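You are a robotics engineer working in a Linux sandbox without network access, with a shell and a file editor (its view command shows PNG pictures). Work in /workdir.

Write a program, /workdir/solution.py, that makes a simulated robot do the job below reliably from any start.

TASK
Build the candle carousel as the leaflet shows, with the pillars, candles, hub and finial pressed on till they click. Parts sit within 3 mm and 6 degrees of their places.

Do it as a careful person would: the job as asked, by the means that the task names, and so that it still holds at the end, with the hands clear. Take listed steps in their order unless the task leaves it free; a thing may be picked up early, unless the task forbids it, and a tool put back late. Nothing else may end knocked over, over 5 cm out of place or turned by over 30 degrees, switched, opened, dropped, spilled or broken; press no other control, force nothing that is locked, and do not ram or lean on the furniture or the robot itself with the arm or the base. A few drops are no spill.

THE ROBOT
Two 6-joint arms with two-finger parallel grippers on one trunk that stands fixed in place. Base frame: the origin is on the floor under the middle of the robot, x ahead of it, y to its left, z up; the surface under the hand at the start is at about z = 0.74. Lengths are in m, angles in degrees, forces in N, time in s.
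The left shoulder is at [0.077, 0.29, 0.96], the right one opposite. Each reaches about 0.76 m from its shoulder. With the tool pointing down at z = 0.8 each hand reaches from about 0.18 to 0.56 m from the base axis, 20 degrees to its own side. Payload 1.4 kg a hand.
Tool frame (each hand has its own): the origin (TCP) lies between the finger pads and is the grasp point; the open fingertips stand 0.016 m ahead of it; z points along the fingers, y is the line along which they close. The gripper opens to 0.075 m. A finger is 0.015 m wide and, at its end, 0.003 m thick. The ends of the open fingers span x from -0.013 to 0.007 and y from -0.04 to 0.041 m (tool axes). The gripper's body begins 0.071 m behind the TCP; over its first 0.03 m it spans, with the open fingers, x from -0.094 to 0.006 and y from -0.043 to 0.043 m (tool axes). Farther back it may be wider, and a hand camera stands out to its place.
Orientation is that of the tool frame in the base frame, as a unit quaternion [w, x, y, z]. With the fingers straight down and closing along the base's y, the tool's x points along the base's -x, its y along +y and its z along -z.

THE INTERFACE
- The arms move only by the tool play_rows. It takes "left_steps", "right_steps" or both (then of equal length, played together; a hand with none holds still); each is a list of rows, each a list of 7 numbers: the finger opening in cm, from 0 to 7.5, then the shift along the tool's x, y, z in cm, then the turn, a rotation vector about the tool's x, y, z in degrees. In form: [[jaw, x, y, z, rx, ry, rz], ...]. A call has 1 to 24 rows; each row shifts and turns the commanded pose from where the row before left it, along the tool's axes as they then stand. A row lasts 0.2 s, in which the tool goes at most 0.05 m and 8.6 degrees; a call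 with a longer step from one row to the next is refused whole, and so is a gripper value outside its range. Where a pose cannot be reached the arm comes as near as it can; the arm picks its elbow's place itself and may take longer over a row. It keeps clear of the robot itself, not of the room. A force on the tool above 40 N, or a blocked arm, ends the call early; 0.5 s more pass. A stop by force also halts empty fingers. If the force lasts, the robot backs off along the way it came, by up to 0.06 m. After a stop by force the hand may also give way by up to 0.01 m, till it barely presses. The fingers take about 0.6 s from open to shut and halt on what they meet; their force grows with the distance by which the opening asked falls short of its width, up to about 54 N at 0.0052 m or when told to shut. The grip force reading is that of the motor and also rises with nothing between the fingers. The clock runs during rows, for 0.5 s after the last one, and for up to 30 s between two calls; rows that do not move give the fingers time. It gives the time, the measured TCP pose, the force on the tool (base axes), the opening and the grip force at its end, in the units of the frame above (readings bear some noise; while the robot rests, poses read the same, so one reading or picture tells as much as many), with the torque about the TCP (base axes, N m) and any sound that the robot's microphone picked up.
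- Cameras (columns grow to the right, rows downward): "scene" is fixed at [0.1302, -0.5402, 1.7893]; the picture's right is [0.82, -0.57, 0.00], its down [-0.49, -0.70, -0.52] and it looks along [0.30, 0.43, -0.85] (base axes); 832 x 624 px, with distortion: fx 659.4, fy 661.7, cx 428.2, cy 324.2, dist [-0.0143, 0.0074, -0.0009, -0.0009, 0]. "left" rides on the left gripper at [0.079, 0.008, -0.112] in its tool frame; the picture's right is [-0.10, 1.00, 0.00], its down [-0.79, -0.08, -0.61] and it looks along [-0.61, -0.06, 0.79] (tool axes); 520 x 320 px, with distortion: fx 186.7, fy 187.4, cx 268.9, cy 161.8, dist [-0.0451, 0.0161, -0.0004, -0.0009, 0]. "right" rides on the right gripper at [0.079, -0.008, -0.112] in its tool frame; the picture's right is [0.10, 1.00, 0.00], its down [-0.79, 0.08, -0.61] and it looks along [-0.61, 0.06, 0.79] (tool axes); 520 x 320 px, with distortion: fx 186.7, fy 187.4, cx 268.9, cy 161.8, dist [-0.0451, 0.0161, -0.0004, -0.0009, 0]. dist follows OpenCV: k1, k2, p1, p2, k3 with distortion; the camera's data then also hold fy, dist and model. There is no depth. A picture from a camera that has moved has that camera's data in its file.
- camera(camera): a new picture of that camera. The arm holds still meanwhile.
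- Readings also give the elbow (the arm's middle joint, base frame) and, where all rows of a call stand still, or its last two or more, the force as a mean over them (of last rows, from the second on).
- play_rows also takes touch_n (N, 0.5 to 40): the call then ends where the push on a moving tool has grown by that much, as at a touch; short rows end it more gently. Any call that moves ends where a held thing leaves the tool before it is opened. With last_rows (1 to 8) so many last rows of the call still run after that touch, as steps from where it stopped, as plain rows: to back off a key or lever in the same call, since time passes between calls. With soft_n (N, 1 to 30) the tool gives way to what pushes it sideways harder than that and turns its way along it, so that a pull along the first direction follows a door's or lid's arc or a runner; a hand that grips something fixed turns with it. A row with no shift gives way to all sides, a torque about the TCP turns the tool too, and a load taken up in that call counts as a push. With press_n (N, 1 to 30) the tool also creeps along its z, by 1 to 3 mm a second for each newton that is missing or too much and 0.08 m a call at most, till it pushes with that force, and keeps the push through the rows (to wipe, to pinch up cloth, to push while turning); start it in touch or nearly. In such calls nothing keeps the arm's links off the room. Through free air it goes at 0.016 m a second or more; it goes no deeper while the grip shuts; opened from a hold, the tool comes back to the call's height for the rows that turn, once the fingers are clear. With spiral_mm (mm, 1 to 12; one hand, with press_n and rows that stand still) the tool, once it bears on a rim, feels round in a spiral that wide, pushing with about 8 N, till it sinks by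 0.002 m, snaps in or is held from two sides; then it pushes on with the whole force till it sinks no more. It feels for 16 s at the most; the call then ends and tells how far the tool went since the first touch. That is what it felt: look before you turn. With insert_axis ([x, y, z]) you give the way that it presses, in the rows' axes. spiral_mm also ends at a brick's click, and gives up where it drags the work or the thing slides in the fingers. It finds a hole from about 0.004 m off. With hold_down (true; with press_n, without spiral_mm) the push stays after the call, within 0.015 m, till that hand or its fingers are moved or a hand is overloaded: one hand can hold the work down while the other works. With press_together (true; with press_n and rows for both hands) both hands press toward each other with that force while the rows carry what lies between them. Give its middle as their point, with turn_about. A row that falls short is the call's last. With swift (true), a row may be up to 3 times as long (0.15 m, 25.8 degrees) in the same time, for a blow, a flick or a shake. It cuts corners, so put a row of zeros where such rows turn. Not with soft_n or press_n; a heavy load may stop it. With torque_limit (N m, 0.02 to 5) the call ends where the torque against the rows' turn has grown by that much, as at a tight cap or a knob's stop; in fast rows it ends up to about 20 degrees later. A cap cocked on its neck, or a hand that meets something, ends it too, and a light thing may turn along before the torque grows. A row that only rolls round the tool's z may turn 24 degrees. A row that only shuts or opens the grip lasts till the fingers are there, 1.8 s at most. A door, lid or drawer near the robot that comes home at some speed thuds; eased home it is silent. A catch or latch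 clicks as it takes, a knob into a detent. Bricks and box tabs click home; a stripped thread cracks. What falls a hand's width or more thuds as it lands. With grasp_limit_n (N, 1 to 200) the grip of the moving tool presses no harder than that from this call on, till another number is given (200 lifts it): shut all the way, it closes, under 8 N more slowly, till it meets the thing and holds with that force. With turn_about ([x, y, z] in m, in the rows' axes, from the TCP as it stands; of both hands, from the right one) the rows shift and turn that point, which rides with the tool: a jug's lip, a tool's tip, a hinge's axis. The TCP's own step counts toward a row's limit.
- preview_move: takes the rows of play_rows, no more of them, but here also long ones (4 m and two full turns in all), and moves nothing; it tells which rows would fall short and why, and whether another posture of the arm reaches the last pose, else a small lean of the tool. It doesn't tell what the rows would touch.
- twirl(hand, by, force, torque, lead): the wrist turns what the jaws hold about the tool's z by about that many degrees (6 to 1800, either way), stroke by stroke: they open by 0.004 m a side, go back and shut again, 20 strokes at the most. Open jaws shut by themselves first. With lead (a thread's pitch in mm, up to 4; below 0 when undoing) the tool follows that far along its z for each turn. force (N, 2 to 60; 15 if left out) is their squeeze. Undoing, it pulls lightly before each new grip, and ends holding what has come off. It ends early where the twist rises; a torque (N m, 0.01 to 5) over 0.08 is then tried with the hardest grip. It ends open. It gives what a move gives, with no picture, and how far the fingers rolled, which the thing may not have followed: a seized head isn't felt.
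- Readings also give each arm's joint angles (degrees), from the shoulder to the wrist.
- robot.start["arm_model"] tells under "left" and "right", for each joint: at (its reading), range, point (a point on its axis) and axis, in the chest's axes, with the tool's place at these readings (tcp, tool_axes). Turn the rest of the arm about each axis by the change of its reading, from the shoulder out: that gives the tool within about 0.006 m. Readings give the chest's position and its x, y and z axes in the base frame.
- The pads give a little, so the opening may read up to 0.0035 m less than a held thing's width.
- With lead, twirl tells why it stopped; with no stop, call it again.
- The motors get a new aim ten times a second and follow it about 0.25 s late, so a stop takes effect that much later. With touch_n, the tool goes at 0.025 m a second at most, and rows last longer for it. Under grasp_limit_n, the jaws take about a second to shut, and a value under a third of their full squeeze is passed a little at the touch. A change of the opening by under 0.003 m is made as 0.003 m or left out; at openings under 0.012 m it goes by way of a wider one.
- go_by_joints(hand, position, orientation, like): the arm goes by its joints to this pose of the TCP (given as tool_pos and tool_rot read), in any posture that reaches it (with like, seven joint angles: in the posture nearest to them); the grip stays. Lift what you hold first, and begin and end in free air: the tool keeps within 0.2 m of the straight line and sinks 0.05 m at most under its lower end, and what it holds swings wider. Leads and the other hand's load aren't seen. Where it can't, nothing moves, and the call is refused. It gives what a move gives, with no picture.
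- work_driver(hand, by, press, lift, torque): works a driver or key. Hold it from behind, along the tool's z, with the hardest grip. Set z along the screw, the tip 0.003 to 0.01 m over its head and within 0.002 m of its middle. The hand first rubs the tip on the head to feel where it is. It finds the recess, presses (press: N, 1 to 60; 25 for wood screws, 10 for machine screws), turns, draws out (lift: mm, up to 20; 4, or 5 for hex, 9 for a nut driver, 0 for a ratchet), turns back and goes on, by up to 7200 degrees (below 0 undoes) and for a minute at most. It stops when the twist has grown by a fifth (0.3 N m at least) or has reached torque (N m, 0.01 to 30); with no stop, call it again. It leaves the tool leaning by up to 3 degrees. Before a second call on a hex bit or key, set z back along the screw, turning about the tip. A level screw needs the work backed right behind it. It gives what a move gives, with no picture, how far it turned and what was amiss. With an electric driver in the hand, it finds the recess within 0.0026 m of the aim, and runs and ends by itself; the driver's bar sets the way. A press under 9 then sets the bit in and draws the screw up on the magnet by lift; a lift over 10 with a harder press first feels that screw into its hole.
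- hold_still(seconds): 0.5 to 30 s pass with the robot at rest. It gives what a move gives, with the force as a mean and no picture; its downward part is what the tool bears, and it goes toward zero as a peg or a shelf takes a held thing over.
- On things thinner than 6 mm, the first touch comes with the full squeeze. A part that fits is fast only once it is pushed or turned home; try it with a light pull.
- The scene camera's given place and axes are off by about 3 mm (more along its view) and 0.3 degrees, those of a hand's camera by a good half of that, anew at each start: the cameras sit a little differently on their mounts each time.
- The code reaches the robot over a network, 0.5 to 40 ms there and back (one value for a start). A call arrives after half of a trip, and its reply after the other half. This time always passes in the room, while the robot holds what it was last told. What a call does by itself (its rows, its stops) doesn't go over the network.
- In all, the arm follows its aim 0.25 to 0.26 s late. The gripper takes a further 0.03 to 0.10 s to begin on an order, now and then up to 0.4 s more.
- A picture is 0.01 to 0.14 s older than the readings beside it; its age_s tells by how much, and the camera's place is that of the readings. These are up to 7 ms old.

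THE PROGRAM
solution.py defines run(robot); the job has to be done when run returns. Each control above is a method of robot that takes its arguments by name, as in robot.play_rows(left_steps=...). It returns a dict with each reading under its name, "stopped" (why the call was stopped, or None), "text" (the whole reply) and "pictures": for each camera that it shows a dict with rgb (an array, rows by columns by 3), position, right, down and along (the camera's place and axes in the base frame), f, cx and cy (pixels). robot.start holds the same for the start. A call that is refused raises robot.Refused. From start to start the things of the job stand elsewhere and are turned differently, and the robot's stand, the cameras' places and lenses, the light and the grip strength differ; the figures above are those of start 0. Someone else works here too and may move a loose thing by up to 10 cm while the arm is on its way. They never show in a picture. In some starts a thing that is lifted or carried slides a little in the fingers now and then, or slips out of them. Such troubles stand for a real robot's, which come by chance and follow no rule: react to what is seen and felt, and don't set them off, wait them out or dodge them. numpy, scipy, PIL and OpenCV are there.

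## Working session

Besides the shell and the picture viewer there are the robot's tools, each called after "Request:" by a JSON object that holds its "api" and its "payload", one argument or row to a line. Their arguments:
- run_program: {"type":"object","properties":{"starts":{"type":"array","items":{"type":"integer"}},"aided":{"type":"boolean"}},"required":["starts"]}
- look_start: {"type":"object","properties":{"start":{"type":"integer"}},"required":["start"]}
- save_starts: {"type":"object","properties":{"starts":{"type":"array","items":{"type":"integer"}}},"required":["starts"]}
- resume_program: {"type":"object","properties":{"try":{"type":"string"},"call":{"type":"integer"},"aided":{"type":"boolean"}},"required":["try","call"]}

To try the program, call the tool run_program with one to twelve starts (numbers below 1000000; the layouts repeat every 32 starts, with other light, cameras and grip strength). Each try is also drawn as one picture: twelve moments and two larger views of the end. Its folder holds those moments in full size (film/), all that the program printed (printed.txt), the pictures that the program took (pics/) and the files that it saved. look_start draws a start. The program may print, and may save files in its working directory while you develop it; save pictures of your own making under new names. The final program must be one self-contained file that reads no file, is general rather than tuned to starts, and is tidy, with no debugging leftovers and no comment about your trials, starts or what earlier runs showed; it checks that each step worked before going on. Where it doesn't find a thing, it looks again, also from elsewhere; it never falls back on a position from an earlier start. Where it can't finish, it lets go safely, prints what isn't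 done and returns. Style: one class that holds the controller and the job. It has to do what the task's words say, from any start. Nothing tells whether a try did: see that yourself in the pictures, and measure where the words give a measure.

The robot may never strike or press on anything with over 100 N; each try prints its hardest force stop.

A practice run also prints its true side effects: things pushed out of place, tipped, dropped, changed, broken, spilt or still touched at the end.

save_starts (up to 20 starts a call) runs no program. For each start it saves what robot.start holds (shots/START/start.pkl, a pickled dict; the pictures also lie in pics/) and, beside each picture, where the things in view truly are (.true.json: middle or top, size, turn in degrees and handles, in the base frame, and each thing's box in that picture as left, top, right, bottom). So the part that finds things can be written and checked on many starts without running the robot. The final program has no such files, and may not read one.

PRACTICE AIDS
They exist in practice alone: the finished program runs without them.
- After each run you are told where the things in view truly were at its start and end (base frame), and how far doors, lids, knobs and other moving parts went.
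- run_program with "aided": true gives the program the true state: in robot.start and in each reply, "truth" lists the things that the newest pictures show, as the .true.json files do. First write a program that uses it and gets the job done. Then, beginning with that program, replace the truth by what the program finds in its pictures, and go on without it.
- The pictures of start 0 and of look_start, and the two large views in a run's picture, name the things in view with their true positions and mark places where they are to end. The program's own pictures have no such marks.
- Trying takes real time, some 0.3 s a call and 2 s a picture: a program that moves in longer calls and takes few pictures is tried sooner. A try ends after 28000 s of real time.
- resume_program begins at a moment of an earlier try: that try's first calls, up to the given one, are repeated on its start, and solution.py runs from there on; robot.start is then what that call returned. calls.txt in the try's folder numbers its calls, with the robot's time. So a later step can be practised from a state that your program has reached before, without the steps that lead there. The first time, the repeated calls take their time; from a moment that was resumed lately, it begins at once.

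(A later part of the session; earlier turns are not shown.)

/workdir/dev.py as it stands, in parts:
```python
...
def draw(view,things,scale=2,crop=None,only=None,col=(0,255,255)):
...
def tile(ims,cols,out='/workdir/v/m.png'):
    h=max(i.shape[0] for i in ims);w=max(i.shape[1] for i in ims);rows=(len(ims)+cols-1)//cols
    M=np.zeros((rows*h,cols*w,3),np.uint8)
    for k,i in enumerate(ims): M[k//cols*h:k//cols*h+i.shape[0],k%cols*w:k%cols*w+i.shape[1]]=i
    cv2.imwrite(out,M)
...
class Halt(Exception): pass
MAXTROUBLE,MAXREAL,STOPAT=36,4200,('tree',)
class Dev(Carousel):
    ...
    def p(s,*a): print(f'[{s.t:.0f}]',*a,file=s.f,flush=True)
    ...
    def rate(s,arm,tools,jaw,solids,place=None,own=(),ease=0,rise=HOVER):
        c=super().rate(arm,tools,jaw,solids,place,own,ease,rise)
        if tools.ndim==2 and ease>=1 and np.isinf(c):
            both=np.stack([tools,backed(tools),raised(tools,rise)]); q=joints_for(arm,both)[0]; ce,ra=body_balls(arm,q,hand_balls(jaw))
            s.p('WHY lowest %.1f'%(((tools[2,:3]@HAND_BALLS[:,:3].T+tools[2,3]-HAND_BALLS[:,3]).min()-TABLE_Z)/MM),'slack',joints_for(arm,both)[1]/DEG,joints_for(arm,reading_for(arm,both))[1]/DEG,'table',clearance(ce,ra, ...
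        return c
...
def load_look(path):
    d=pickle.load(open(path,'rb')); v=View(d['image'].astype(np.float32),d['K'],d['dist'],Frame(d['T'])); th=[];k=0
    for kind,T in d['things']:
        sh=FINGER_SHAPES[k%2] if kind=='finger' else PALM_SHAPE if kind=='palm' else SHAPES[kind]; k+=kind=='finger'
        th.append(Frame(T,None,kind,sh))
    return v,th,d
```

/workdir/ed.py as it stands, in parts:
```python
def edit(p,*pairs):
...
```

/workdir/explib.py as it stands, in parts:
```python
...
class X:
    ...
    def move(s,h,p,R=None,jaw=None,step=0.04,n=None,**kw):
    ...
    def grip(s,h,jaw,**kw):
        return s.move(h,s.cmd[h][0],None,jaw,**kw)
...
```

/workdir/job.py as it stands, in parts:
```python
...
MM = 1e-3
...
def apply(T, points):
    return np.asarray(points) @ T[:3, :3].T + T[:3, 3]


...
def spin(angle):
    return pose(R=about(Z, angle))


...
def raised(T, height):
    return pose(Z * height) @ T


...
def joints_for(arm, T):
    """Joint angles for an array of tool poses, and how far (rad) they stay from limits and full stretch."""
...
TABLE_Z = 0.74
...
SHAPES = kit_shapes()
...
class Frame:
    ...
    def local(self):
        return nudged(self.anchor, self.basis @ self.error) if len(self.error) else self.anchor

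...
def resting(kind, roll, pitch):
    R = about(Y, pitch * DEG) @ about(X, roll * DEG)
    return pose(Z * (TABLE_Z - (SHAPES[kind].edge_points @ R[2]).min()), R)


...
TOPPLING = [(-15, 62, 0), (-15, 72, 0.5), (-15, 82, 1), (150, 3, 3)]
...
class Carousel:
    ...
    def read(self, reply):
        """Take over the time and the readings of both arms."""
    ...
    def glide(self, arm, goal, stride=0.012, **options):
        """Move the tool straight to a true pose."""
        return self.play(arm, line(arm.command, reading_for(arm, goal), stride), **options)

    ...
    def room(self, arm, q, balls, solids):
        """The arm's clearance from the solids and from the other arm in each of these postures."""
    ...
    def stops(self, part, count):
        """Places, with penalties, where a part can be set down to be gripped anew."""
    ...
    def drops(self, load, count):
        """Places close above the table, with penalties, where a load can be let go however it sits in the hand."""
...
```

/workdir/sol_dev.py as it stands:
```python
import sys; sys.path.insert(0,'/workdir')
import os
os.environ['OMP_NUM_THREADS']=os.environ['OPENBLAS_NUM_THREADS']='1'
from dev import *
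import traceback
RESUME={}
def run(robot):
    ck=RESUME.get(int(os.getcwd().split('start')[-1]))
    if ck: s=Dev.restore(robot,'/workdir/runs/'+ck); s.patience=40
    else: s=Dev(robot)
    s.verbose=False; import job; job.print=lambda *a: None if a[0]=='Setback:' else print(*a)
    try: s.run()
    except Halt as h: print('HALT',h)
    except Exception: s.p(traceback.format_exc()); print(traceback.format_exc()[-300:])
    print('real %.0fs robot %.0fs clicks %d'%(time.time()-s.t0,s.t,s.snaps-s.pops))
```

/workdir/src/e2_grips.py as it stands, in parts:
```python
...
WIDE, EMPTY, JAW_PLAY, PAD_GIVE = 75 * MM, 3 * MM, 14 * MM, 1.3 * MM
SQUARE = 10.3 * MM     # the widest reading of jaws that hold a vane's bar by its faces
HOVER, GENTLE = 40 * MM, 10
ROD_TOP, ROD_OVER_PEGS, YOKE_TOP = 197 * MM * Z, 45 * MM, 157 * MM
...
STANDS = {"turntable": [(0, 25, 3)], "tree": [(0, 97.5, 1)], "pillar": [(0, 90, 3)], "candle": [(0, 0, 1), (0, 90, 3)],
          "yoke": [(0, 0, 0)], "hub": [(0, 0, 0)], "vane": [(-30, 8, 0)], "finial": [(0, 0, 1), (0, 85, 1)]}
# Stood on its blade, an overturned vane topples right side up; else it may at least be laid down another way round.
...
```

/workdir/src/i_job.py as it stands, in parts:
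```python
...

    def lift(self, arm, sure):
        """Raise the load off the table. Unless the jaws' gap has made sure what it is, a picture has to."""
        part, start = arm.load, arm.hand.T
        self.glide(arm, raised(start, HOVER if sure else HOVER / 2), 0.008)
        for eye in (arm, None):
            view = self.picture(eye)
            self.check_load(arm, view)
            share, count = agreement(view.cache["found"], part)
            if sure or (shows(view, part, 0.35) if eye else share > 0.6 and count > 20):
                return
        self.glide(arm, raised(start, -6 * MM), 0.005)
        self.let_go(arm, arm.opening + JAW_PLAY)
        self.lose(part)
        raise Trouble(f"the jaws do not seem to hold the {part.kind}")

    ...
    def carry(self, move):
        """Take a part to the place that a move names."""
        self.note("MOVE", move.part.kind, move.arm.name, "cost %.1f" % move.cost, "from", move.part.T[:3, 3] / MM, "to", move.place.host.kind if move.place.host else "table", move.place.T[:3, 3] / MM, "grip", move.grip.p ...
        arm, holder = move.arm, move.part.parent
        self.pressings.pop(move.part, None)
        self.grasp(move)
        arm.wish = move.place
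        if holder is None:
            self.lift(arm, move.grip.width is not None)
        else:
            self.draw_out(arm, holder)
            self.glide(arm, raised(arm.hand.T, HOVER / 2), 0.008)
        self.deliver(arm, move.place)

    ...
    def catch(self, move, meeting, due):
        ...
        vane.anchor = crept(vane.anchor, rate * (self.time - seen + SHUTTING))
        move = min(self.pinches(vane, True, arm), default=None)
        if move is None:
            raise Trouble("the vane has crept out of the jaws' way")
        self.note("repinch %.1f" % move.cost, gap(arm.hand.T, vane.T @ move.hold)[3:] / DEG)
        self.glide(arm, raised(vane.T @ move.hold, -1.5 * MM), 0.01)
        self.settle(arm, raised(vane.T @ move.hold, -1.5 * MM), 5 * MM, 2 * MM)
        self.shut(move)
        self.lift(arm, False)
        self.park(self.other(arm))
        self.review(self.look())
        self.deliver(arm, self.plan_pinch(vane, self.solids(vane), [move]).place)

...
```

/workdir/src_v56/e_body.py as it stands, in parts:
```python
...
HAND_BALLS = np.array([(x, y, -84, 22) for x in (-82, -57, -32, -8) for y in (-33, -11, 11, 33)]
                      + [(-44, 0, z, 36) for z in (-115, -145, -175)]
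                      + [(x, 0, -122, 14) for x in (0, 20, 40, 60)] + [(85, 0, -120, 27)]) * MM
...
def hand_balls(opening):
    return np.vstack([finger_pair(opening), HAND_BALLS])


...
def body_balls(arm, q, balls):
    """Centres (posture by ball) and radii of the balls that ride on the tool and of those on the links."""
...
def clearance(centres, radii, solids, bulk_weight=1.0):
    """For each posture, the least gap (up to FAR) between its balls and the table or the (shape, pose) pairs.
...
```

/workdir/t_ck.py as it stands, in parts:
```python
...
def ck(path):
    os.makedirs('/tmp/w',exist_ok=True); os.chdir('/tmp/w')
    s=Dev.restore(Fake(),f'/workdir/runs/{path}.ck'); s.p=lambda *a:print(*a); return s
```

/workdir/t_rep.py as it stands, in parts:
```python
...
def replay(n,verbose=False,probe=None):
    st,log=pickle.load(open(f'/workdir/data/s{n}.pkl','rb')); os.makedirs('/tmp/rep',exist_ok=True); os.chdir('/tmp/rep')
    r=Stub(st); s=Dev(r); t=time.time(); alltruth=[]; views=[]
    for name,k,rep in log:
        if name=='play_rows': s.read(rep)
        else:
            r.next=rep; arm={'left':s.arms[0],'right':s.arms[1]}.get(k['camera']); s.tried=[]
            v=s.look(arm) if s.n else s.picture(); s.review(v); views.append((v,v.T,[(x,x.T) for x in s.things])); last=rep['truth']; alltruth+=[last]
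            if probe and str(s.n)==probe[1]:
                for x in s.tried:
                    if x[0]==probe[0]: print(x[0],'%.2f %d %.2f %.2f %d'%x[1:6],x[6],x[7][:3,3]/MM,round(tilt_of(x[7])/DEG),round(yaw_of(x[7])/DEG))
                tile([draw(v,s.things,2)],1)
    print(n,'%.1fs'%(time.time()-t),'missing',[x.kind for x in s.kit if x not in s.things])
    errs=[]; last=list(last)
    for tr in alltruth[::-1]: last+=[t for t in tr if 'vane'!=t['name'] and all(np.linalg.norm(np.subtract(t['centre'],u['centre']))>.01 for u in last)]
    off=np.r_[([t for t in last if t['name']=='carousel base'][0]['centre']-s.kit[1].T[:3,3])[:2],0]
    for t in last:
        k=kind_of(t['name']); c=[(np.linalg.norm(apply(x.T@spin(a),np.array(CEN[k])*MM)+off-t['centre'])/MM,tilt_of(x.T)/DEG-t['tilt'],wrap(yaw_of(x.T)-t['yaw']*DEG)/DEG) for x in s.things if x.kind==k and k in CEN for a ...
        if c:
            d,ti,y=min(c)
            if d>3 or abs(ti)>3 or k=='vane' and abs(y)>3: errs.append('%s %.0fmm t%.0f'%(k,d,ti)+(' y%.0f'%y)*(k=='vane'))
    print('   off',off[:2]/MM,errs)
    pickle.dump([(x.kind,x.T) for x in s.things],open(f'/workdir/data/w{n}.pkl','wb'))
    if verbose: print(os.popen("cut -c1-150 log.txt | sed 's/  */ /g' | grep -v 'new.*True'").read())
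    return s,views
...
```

```bash
cd /workdir && for s in 41 73 105 219 206; do echo == $s; grep "CATCH\|caught\|TROUBLE\|repinch\|RELEASED\|SHOT\|POOR\|gentle\|shut" runs/063_start$s/log.txt | sed 's/  */ /g' | cut -c1-150; done
```

```text
== 41
[0] CATCH [659.7 373.1 752.3] rate 2.0 cost 1.8 due 22.9 left [ 0.7 0.2 -0.7] [0.3 0.8 0.5]
[17] caught up [-3.7 0.3 -0.1] [640.6 380.6 752.2] lead 7.7
[17] repinch 2.9 [ -0.2 -1.7 -14.9]
[21] SHOT 5 before t 21.0 hand [667.6 379.5 759.3] w 75.0 [-5.6, 0.2, 0.9]
[26] SHOT 6 after t 25.8 hand [668.3 379.8 756.9] w 13.9 [-4.9, -1.2, -0.4]
[26] gentle 13.9
[28] shut 13.1 0.0 [-1. -0.6 -1.4]
[34] TROUBLE the jaws do not seem to hold the vane
== 73
[0] CATCH [661.6 375.7 753. ] rate 2.1 cost 1.8 due 22.1 left [ 0.7 0.2 -0.7] [0.3 0.8 0.5]
[16] caught up [-4.5 -0.6 -0.1] [637.8 383.2 753. ] lead 7.7
[16] repinch 2.9 [ -0.1 -1.9 -15. ]
[20] SHOT 5 before t 20.0 hand [666.6 381.2 761. ] w 75.0 [-12.8, -1.2, 2.4]
[25] SHOT 6 after t 24.9 hand [667.2 382.7 759. ] w 13.4 [2.9, 0.3, -0.2]
[25] gentle 13.4
[27] shut 9.0 0.0 [-1.5 -0.6 1. ]
[34] TROUBLE the jaws do not seem to hold the vane
== 105
[0] CATCH [667.7 374.4 752.6] rate 2.1 cost 2.1 due 24.6 left [ 0.7 0.1 -0.7] [0.4 0.8 0.5]
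[18] caught up [2. 3.3 0.1] [647.5 383.6 752.6] lead 7.9
[18] repinch 3.4 [ 0.1 -1.4 -15.4]
[22] SHOT 5 before t 22.2 hand [678.7 382.7 760.7] w 75.0 [14.0, 1.6, -2.4]
[27] SHOT 6 after t 27.1 hand [678.6 383.1 759.4] w 9.8 [-0.6, -1.0, 0.0]
[27] gentle 9.8
[29] shut 9.0 0.0 [-0.9 -0.6 0.4]
[34] TROUBLE there is no place for the vane
[86] RELEASED vane 0.72/41 [0.3 0. 1.1] tilt 1.2
== 219
[0] CATCH [660.4 154.6 752.9] rate 2.2 cost 2.3 due 23.5 left [-0.4 0. -0.9] [ 0.7 -0.7 -0.3]
[16] caught up [-5.3 -0.4 -0.8] [623. 155.8 752.1] lead 7.5
[16] repinch 2.4 [ 0.3 -0.2 -14.7]
[20] SHOT 5 before t 19.9 hand [652.3 183.5 758.3] w 75.0 [-14.3, 0.8, 1.9]
[25] SHOT 6 after t 25.1 hand [652.4 182.5 761.2] w 9.2 [-3.1, -0.4, 1.3]
[25] gentle 9.2
[27] shut 9.0 0.0 [-0.5 -0. 2.4]
[52] RELEASED vane 0.88/161 [0.3 1.3 1.2] tilt 0.5
== 206
[0] CATCH [722.6 521.6 751. ] rate 2.1 cost 3.0 due 37.5 left [-0.6 0.7 -0.5] [-0.4 -0.8 -0.5]
[17] caught up [ 0.1 -2.4 0. ] [750. 493.8 751. ] lead 7.5
[17] repinch 2.8 [0.7 0.4 0.1]
[37] SHOT 5 before t 36.6 hand [703.9 492.7 758.6] w 75.0 [-1.1, -0.7, 2.2]
[42] SHOT 6 after t 41.6 hand [693.6 493.6 746.6] w 13.6 [-1.5, -0.2, 0.3]
[42] gentle 13.6
[44] shut 12.7 0.0 [-12.5 0.1 -10.8]
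[67] RELEASED vane 0.79/153 [ 0.2 -3.3 -0.3] tilt 2.2
```

```bash
cd /workdir && export OMP_NUM_THREADS=1; python3 - <<'E'
from dev import *
ims=[]
for s,ns in ((41,(5,6,7)),(73,(5,6,7)),(105,(5,6,7))):
    for n in ns:
        v,th,d=load_look(f'runs/063_start{s}/looks/{n:03d}.pkl')
        im=draw(v,th,2,(268,130,210),only=[t for t in th if t.kind=='vane']); cv2.putText(im,f'{s}.{n}',(3,14),0,.5,(255,255,255)); ims.append(im)
tile(ims,3)
E
for s in 41 73 105; do grep -A12 "shut" runs/063_start$s/log.txt | head -14| sed 's/  */ /g' | cut -c1-150; done
```

```text
[28] shut 13.1 0.0 [-1. -0.6 -1.4]
[29] LOOK 7 left moved [ 0.1 0.2 -0.6 0.1 -0. 0. ] 0.14s tray 0.40/24 vane 0.13/31
[29] load 0.13/31
[29] SLID? 4 0.09/4 0.38/9
[29] LOOK 8 scene moved [ 0.4 0.5 -0.2 -0. 0. -0. ] 0.51s cand 0.24/40
[29] load 0.00/0
[34] TROUBLE the jaws do not seem to hold the vane

[34] CHECKPOINT c21 call 21 real 42 robot 16
[34] STEP survey
[34] LOOK 9 scene moved [ 0.3 0.3 0.1 -0. 0. -0. ] 0.47s cand 0.24/40
[34] SIGHT hub 1.16 new [321.9 32.2 740.2] False 
[34] DOUBT candle 0.24/40 -0.43 0.92 [338.3 -26.2 747. ]
[27] shut 9.0 0.0 [-1.5 -0.6 1. ]
[28] LOOK 7 left moved [-0.7 0.4 -1.4 0.2 0.2 0.1] 0.24s tray 0.35/25 vane 0.20/43
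[28] load 0.20/43
[28] SLID? 9 0.18/7 0.34/12
[28] LOOK 8 scene moved [ 0.7 0.5 -0. -0. 0. -0. ] 0.71s 
[28] load 0.00/4
[34] TROUBLE the jaws do not seem to hold the vane

[34] CHECKPOINT c21 call 21 real 40 robot 16
[34] STEP survey
[34] LOOK 9 scene moved [ 0.2 -0. -0. 0. 0. 0. ] 0.56s 
[34] SIGHT vane 1.05 new [374.6 227.5 752.7] False 
[34] pick vane [ 8.5 1.3 0. -0. -0. -3.9] 3 28 29
[29] shut 9.0 0.0 [-0.9 -0.6 0.4]
[30] LOOK 7 left moved [-0.6 -0. -0.1 -0. 0. -0.1] 0.12s vane 0.38/32 vane 0.16/30
[30] load 0.38/32
[30] SLID? 12 0.43/12 0.42/12
[34] LOOK 8 scene moved [ 0.5 1.1 -1.2 -0.1 0. -0. ] 0.95s vane 0.39/44
[34] SIGHT leaflet 0.80 new [778.8 147.7 741. ] False 
[34] DOUBT tray 0.59/464 0.38 0.98 [467.9 338.5 740. ]
[34] SIGHT block 1.18 new [ 412.3 -340.4 740. ] False 
[34] SIGHT hub 1.15 new [318.4 35.5 739.9] False 
[34] SIGHT pillar 1.04 new [ 442.1 -255.7 750. ] True 
[34] SIGHT pillar 0.90 new [ 448.8 -204.1 750. ] True 
[34] SIGHT candle 0.83 new [ 387.5 -248.7 746. ] True 
[34] SIGHT candle 0.77 new [ 400.9 -145.5 746. ] True 
```

View /workdir/v/m.png

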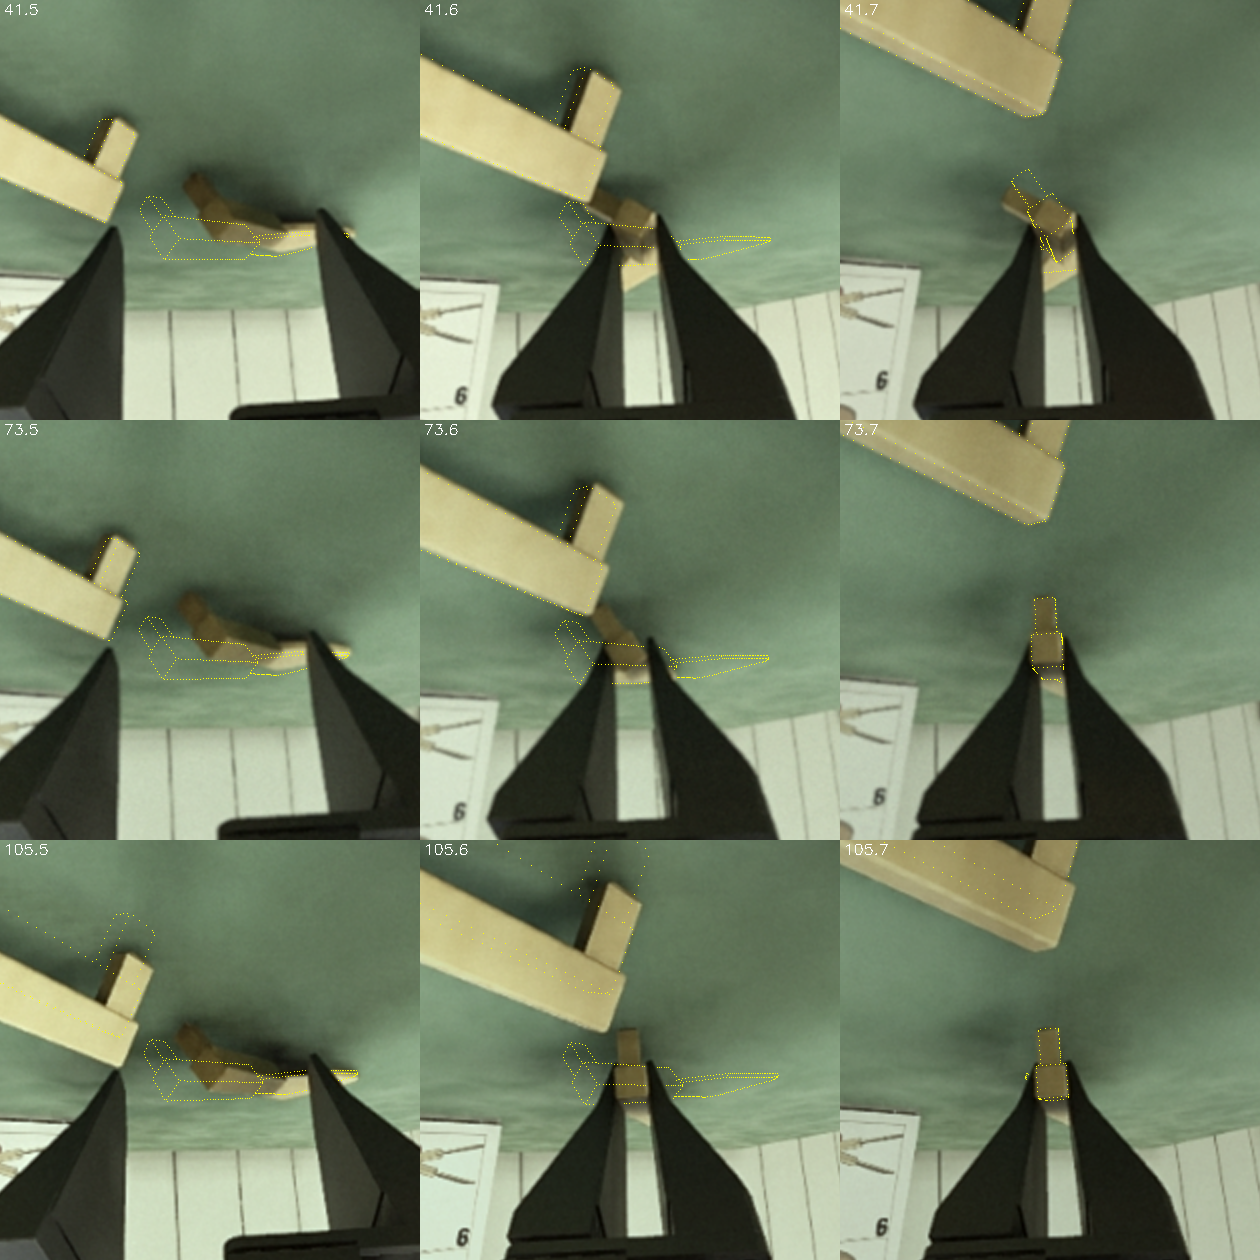

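```bash
cd /workdir && export OMP_NUM_THREADS=1; grep -A34 "shut" runs/063_start105/log.txt | tail -22| sed 's/  */ /g' | cut -c1-150; cat t_ck.py; ls runs/063_start105/*.ck; grep -B12 -A6 "no place" runs/062_start2/log.txt | sed 's/  */ /g' | cut -c1-150 | head -60
```

```text
[34] SIGHT candle 0.75 new [ 394.2 -197.1 746. ] True 
[34] DOUBT vane 0.39/44 0.21 0.97 [392.8 341.9 764.3]
[34] SIGHT tree 1.02 new [ 307. -290.2 755.3] False 
[34] TROUBLE there is no place for the vane

[34] CHECKPOINT c19 call 19 real 76 robot 17
[34] STEP survey
[56] LOOK 9 left moved [ 0.3 0.9 -3.4 0.5 0.8 -0. ] 0.13s vane 0.31/36
[56] load 0.31/36
[56] SLID? 11 0.38/15 0.48/16
[62] LOOK 10 left moved [-3.7 3.4 3.3 0. -0.6 -0.3] 0.57s yoke 0.51/96 vane 0.01/32 vane 0.66/26
[62] load 0.66/26
[62] LOOK 11 scene moved [ 0.2 0. -0.4 -0. 0. -0. ] 0.75s vane 0.04/31
[62] DOUBT vane 0.04/31 -0.20 0.78 [475.1 285. 751.6]
[62] SIGHT vane 1.22 was 0.04 [572.3 354.7 756.1] False [97.2 69.7 4.5]
[65] LOOK 12 left moved [-0.1 0.5 -0.2 -0.1 -0. 0.1] 0.41s 
[65] load 0.36/14
[65] SLID? 5 0.47/7 0.52/15
[73] down 11 0.4,-0.4,3.2/0.0 1.8,-0.6,1.5/0.0 1.9,-0.9,1.3/0.0 1.7,0.5,1.1/0.8 1.5,-1.0,0.6/1.7 1.4,0.5,0.6/2.5 0.9,-0.6,0.2/3.3
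[75] LOOK 13 scene moved [ 0.1 0.1 -0.4 -0. -0. -0. ] 0.73s 
[75] LOOK 14 left moved [-0.2 0. -0.1 0. -0.2 -0.1] 0.42s vane 0.47/17
[75] load 0.47/17
"""load a checkpoint offline: from t_ck import *; s=ck('043_start9/c893')"""
from dev import *
class Fake:
    start=None; Refused=Exception
def ck(path):
    os.makedirs('/tmp/w',exist_ok=True); os.chdir('/tmp/w')
    s=Dev.restore(Fake(),f'/workdir/runs/{path}.ck'); s.p=lambda *a:print(*a); return s
runs/063_start105/c0.ck
runs/063_start105/c19.ck
runs/063_start105/c76.ck
[221] DOUBT vane 0.69/88 0.89 1.00 [590.4 489.3 751.8]
[221] DOUBT vane 0.55/134 0.24 0.38 [373.7 515.2 752.3]
[221] SIGHT vane 0.99 was 0.69 [590.2 487. 753. ] False [-0.3 -2.2 1.3]
[221] confirm vane 0.69/88 True [ 0. -2.2 1.2] [0. 0.3 0.4]
[224] LOOK 30 left moved [ 0.9 -1.9 -0.2 0.1 -0.1 0. ] 0.57s tray 0.28/84 vane 0.52/87 vane 0.34/97
[230] gentle 13.3
[232] shut 9.0 0.0 [-2.6 -0.2 0.5]
[233] LOOK 31 left moved [-0.5 0.3 -1. 0.1 -0. -0.1] 0.22s tray 0.33/84 vane 0.16/37 vane 0.40/115
[233] load 0.16/37
[233] SLID? 6 0.33/13 0.47/19
[233] LOOK 31 left moved [-0. -0. 0. -0. -0. -0.] 0.21s tray 0.34/84 vane 0.41/114 vane 0.37/49
[233] SLID [-3.9 -0.7 -0.3] [-2.8 -6.6 4.8]
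[233] TROUBLE there is no place for the vane
[248] LOOK 32 left moved [ 0.2 -0.7 -0.1 -0.1 0.1 -0.1] 0.62s tray 0.38/49 vane 0.53/135 vane 0.59/46
[248] load 0.59/46
[262] LOOK 33 left moved [ 0.2 -1. 0.1 -0. 0. -0. ] 0.53s vane 0.54/39
[262] load 0.54/39
[262] LOOK 34 scene moved [ 0.1 -0.1 0.1 0. 0. 0. ] 2.44s 
[268] LOOK 35 left moved [-0.9 1.8 -0.4 0.1 -0. 0.1] 0.77s vane 0.18/55
--
[353] DOUBT pillar 0.45/15 -0.00 0.27 [ 425.4 -130.8 750. ]
[353] DOUBT vane 0.03/62 0.28 0.84 [318.7 312.4 765.1]
[353] DOUBT vane 0.81/74 0.93 1.00 [341.9 613.7 754.9]
[353] SIGHT vane 1.09 was 0.81 [341.2 614.2 755.3] False [-0.7 0.5 0.4]
[353] DOUBT tree 0.54/19 0.13 0.56 [483.2 -83.9 740.2]
[353] confirm vane 0.81/74 True [ 0.2 -0.1 0.7] [0.3 1. 0.1]
[358] LOOK 47 left moved [-0. 0.2 -0.3 0. -0.1 0.1] 1.04s tree 0.50/23 pill 0.52/52 leaf 0.49/51 pill 0.45/22 vane 0.31/58
[364] gentle 9.7
[366] shut 9.0 0.0 [-1.2 -2.4 2. ]
[367] LOOK 48 left moved [-0.4 0.2 -0.8 -0.1 -0.1 0. ] 2.41s vane 0.26/28 bloc 0.19/16 vane 0.47/46 vane 0.14/71
[367] load 0.47/46
[367] SLID? 21 0.53/20 0.59/24
[367] TROUBLE there is no place for the vane
[383] LOOK 49 left moved [-0.2 0.4 -0.1 -0.1 0.1 0. ] 2.45s vane 0.35/60 hub 0.42/94 pill 0.52/20 vane 0.52/88 vane 0.53/43
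[383] load 0.53/43
[383] TROUBLE there is no place for the vane
[397] LOOK 50 left moved [-0.6 0.6 -0.3 -0.1 -0. 0.1] 2.77s turn 0.52/50 bloc 0.41/16 hub 0.30/89 pill 0.46/17 vane 0.47/80 vane 0.59/46
[397] load 0.59/46
[418] LOOK 51 left moved [ 0.2 1.2 0.3 0. -0.1 -0. ] 0.90s vane 0.57/47
[418] load 0.57/47
[418] LOOK 52 scene moved [ 0.2 0. 0.1 -0. 0. -0. ] 1.66s hub 0.16/108
[418] DOUBT hub 0.16/108 0.34 1.00 [293.7 12.5 738.4]
--
[443] FLIP BACK
[443] MOVE vane left cost 13.8 from [540.3 -75.2 755.4] to table [416.9 537.7 847.5] grip [22. 0. 5.4] [ 0.7 -0.3 0.6] askew turns 0.045 [ 0. -0.9 -0.
[465] LOOK 57 left moved [ 2.1 1.6 0.4 -0. -0.2 0.1] 0.55s tree 0.53/22
[465] DOUBT vane 0.80/86 0.92 1.00 [540.2 -75.2 755.4]
[465] SIGHT vane 1.13 was 0.80 [540.2 -75.5 755.3] False [-0. -0.3 -0.1]
[465] DOUBT tree 0.53/22 0.00 0.00 [ 269.1 -195.7 740. ]
[465] confirm vane 0.80/86 True [-0. -0.3 -0.1] [-0.1 0. -0.2]
[468] LOOK 58 left moved [-1.3 -1. 0.2 0.1 0. -0. ] 0.81s turn 0.50/56
[473] gentle 9.4
[475] shut 9.0 0.0 [-3.3 -0.4 5.2]
[476] LOOK 59 left moved [ 0.4 1. -1.4 0.1 0.1 0.1] 0.53s vane 0.55/29
[476] load 0.55/29
[476] TROUBLE there is no place for the vane
[489] LOOK 60 left moved [ 0.3 0. 0.3 -0.1 -0.1 0. ] 0.67s vane 0.52/51
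[489] load 0.52/51
[489] TROUBLE there is no place for the vane
[503] LOOK 61 left moved [-0.2 0.6 0.2 0.1 -0.1 0.1] 0.97s vane 0.52/50
```

```bash
cd /workdir && export OMP_NUM_THREADS=1; cat > t_x.py <<'E'
from t_ck import *
s=ck('063_start105/c19'); s.setbacks=0; s.failures=[]
arm=s.arms[0]; part=arm.load
print(part.local.round(3), arm.opening)
solids=s.solids(part)
for name,places in (('40',s.stops(part,40)),('200',s.stops(part,200)),('drops',s.drops(part,200))):
    tools=np.array([p.T@inv(part.local) for p,_ in places])
    lowest=(tools[:,2,:3]@HAND_BALLS[:,:3].T+tools[:,2,3:]-HAND_BALLS[:,3]).min(1)-TABLE_Z
    sl=joints_for(arm,tools)[1]
    c=np.array([s.rate(arm,p.T@spin(KEYED['vane'])@inv(part.local),arm.opening+JAW_PLAY,solids,p,ease=1,rise=27*MM).min() for p,_ in places])
    q=joints_for(arm,tools)[0]; room=clearance(*body_balls(arm,q,hand_balls(arm.opening+JAW_PLAY)),solids,0.5)
    print(name,len(places),'low ok',(lowest>0).sum(),'reach',(sl>0).sum(),'finite',np.isfinite(c).sum(),'lowest',np.percentile(lowest,[0,50,100])/MM,'room',np.sort(room[sl>0])[-5:]/MM)
print([(t.kind,(t.T[:3,3]/MM).round().tolist()) for t in s.things])
E
python3 t_x.py; grep -n "def clearance" -A16 src/e_body.py
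```

```text
[[-0.7 -0.  -0.8  0. ]
 [-0.   1.  -0.   0. ]
 [ 0.8  0.  -0.7 -0. ]
 [ 0.   0.   0.   1. ]] 0.009
40 36 low ok 36 reach 19 finite 1 lowest [18.8 23.7 23.7] room [-1.8 -1.8 -1.8 -1.8  0.9]
200 131 low ok 131 reach 61 finite 1 lowest [18.8 23.7 23.7] room [-1.8 -1.8 -1.8 -1.8  0.9]
drops 7 low ok 7 reach 2 finite 1 lowest [  3.  136.3 138.5] room [24.7 40. ]
[('base', [513.0, 37.0, 740.0]), ('rack', [394.0, -197.0, 740.0]), ('yoke', [628.0, -393.0, 740.0]), ('turntable', [413.0, -469.0, 740.0]), ('pillar', [456.0, -152.0, 750.0]), ('vane', [396.0, 417.0, 764.0]), ('vane', [374.0, 229.0, 753.0]), ('vane', [456.0, 594.0, 753.0]), ('tree', [614.0, -174.0, 740.0]), ('tree', [568.0, -163.0, 740.0]), ('finial', [353.0, -78.0, 748.0]), ('vane', [577.0, 355.0, 752.0]), ('vane', [662.0, 378.0, 766.0]), ('leaflet', [779.0, 148.0, 741.0]), ('tray', [468.0, 338.0, 740.0]), ('block', [412.0, -340.0, 740.0]), ('hub', [319.0, 36.0, 740.0]), ('pillar', [442.0, -256.0, 750.0]), ('pillar', [449.0, -204.0, 750.0]), ('candle', [388.0, -249.0, 746.0]), ('candle', [401.0, -146.0, 746.0]), ('candle', [394.0, -197.0, 746.0]), ('vane', [393.0, 342.0, 764.0]), ('tree', [307.0, -290.0, 755.0])]
81:def clearance(centres, radii, solids, bulk_weight=1.0):
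82-    """For each posture, the least gap (up to FAR) between its balls and the table or the (shape, pose) pairs.
83-
84-    The gaps of the big balls, which model the robot roughly, may be made to count for less.
85-    """
86-    gaps = np.minimum(centres[..., 2] - TABLE_Z - radii, FAR)
87-    flat, radii = centres.reshape(-1, 3), np.broadcast_to(radii, gaps.shape).ravel()
88-    gaps, xs = gaps.ravel(), np.ascontiguousarray(flat.T)
89-    for shape, T in solids:
90-        outline = apply(T, shape.edge_points)
91-        low, high = outline.min(0) - FAR, outline.max(0) + FAR
92-        near = np.flatnonzero((xs[2] - radii < high[2]) & (np.abs(2 * xs[1] - low[1] - high[1])
93-                                                          < high[1] - low[1] + 2 * radii))
94-        near = near[np.abs(2 * xs[0, near] - low[0] - high[0]) < high[0] - low[0] + 2 * radii[near]]
95-        if len(near):
96-            gaps[near] = np.minimum(gaps[near], distance(shape, apply(inv(T), flat[near])) - radii[near])
97-    gaps = np.where((radii > 15 * MM) & (gaps < FAR), bulk_weight * gaps, gaps)
```

```bash
cd /workdir && export OMP_NUM_THREADS=1; python3 - <<'E'
from job import *
for roll in (-30,-20,-15,-10,0):
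    for pitch in range(-2,12):
        T=resting('vane',roll,pitch); p=apply(T,SHAPES['vane'].edge_points); x=SHAPES['vane'].edge_points[:,0]
        a,b=(p[x<.02,2].min()-TABLE_Z)/MM,(p[x>.05,2].min()-TABLE_Z)/MM
        if abs(a-b)<1.2: print(roll,pitch,round(a,1),round(b,1))
E
sed -n 1,54p src/b2_parts.py | grep -n -i -A6 "tray"
```

```text
-30 8 0.0 1.1
-30 9 0.8 0.0
-20 7 0.0 0.6
-20 8 1.2 0.0
-15 6 0.0 0.7
-15 7 1.1 0.0
-10 5 0.0 0.7
-10 6 1.0 0.0
0 3 0.0 0.5
11:TRAY_HOLES = [(x, y) for x in (-75, 75) for y in (-75, 0, 75)]
12-BLADE = [(40.6, 7.4), (61.3, 17.4), (103, 22.3), (108.6, 16.9)]
13-
14-
15-def kit_shapes():
16-    base = lathe([(0, 115.1), (15.7, 115.1)], BROWN) + lathe([(15.7, 8.6), (24.4, 8.6)], BRASS) + round_hole(24.4, 3.7)
17-    yoke = lathe([(9.7, 13.7), (24.1, 13.7)], BROWN) + round_hole(24.1, 4.7)
--
32:        "tray": make_shape([], [box(-95.5, 95.5, -105.5, 105.5, 0, 6, TAN)] + rails
33:                           + [square_hole(24.3, 3.6, pose((*at, 0))) for at in TRAY_HOLES], 3),
34-        "turntable": make_shape(turntable, spacing=2),
35-        "tree": make_shape(lathe([(0, 3.5, BROWN), (8.6, 3.5), (8.6, 12.9), (19.7, 12.9), (26.5, 8.5), (26.5, 10.8),
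36-                                  (35.5, 10.8), (42.6, 4.6), (42.6, 7.8), (63.5, 0.3)], GREEN)),
37-        "pillar": make_shape(lathe([(0, 4.4), (8.5, 4.4), (8.5, 8.9), (15, 8.9, RED), (18.8, 8.9), (24, 8.9), (28, 6.5),
38-                                    (33.5, 8.6), (39, 7), (75, 8.2), (111, 7), (116.5, 8.6), (122, 6.5), (126.3, 8.9),
39-                                    (131, 8.9, RED), (134.9, 8.9), (140, 8.9), (140, 4.6), (149.5, 4.6)], PALE)),
```

```bash
cd /workdir && export OMP_NUM_THREADS=1; grep -n "rails =" -A1 src/b2_parts.py; python3 - <<'E'
from ed import edit
edit('e2_grips.py',
('''          "yoke": [(0, 0, 0)], "hub": [(0, 0, 0)], "vane": [(-30, 8, 0)], "finial": [(0, 0, 1), (0, 85, 1)]}''',
 '''          "yoke": [(0, 0, 0)], "hub": [(0, 0, 0)], "vane": 3 * [(-30, 8, 0)] + [(-10, 5, 2)],
          "finial": [(0, 0, 1), (0, 85, 1)]}'''),
('''SQUARE = 10.3 * MM     # the widest reading of jaws that hold a vane's bar by its faces
''','''BAR, SQUARE, EDGEWISE = 8.3 * MM, 10.3 * MM, 14.3 * MM     # jaws on a vane's bar: least, most by its faces, most at all
'''))
edit('i_job.py',
(('    def lift(self, arm, sure):','        self.glide(arm, raised(start, HOVER if sure'),
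'''    def lift(self, arm, grip):
        """Raise the load off the table. Unless the jaws' gap has made sure what it is, a picture has to."""
        part, start = arm.load, arm.hand.T
        sure = grip.width is not None or part.kind == "vane" and BAR < arm.opening < EDGEWISE
'''),
('self.lift(arm, move.grip.width is not None)','self.lift(arm, move.grip)'),
('self.lift(arm, False)','self.lift(arm, move.grip)'))
E
python3 build.py; python3 t_x.py | head -8; python3 t_plan.py 0 1 2 2>&1 | tail -12
```

```text
25:    rails = [box(x - 14, x + 14, -105.5, 105.5, 6, 24.3, TAN) for x in (-75, 75)]
26-    blade = prism(BLADE + [(x, -y) for x, y in BLADE[::-1]], -0.8, 0.8, PALE, pose((0, 0, 5.5), rot(X * 30 * DEG)))
[[-0.7 -0.  -0.8  0. ]
 [-0.   1.  -0.   0. ]
 [ 0.8  0.  -0.7 -0. ]
 [ 0.   0.   0.   1. ]] 0.009
40 35 low ok 35 reach 18 finite 2 lowest [18.8 18.9 23.7] room [-1.8 -1.8 -1.8  0.9  3.3]
200 134 low ok 134 reach 62 finite 9 lowest [18.8 23.7 23.7] room [3.3 3.3 3.3 3.3 3.3]
drops 7 low ok 7 reach 2 finite 1 lowest [  3.  136.3 138.5] room [24.7 40. ]
[('base', [513.0, 37.0, 740.0]), ('rack', [394.0, -197.0, 740.0]), ('yoke', [628.0, -393.0, 740.0]), ('turntable', [413.0, -469.0, 740.0]), ('pillar', [456.0, -152.0, 750.0]), ('vane', [396.0, 417.0, 764.0]), ('vane', [374.0, 229.0, 753.0]), ('vane', [456.0, 594.0, 753.0]), ('tree', [614.0, -174.0, 740.0]), ('tree', [568.0, -163.0, 740.0]), ('finial', [353.0, -78.0, 748.0]), ('vane', [577.0, 355.0, 752.0]), ('vane', [662.0, 378.0, 766.0]), ('leaflet', [779.0, 148.0, 741.0]), ('tray', [468.0, 338.0, 740.0]), ('block', [412.0, -340.0, 740.0]), ('hub', [319.0, 36.0, 740.0]), ('pillar', [442.0, -256.0, 750.0]), ('pillar', [449.0, -204.0, 750.0]), ('candle', [388.0, -249.0, 746.0]), ('candle', [401.0, -146.0, 746.0]), ('candle',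 [394.0, -197.0, 746.0]), ('vane', [393.0, 342.0, 764.0]), ('tree', [307.0, -290.0, 755.0])]
Traceback (most recent call last):
  File "/workdir/t_plan.py", line 54, in <module>
    if n.isdigit(): sim(int(n),0,kinds)
                    ~~~^^^^^^^^^^^^^^^^
  File "/workdir/t_plan.py", line 38, in sim
    d=s.plan_drag(p,s.solids(p))
      ^^^^^^^^^^^
AttributeError: 'Dev' object has no attribute 'plan_drag'
```

```bash
cd /workdir && sed -i "s/MAXTROUBLE,MAXREAL,STOPAT=36,4200,('tree',)/MAXTROUBLE,MAXREAL,STOPAT=36,3600,()/" dev.py && cp sol_dev.py solution.py && cp -r src src_v64
```

```text
(no output)
```

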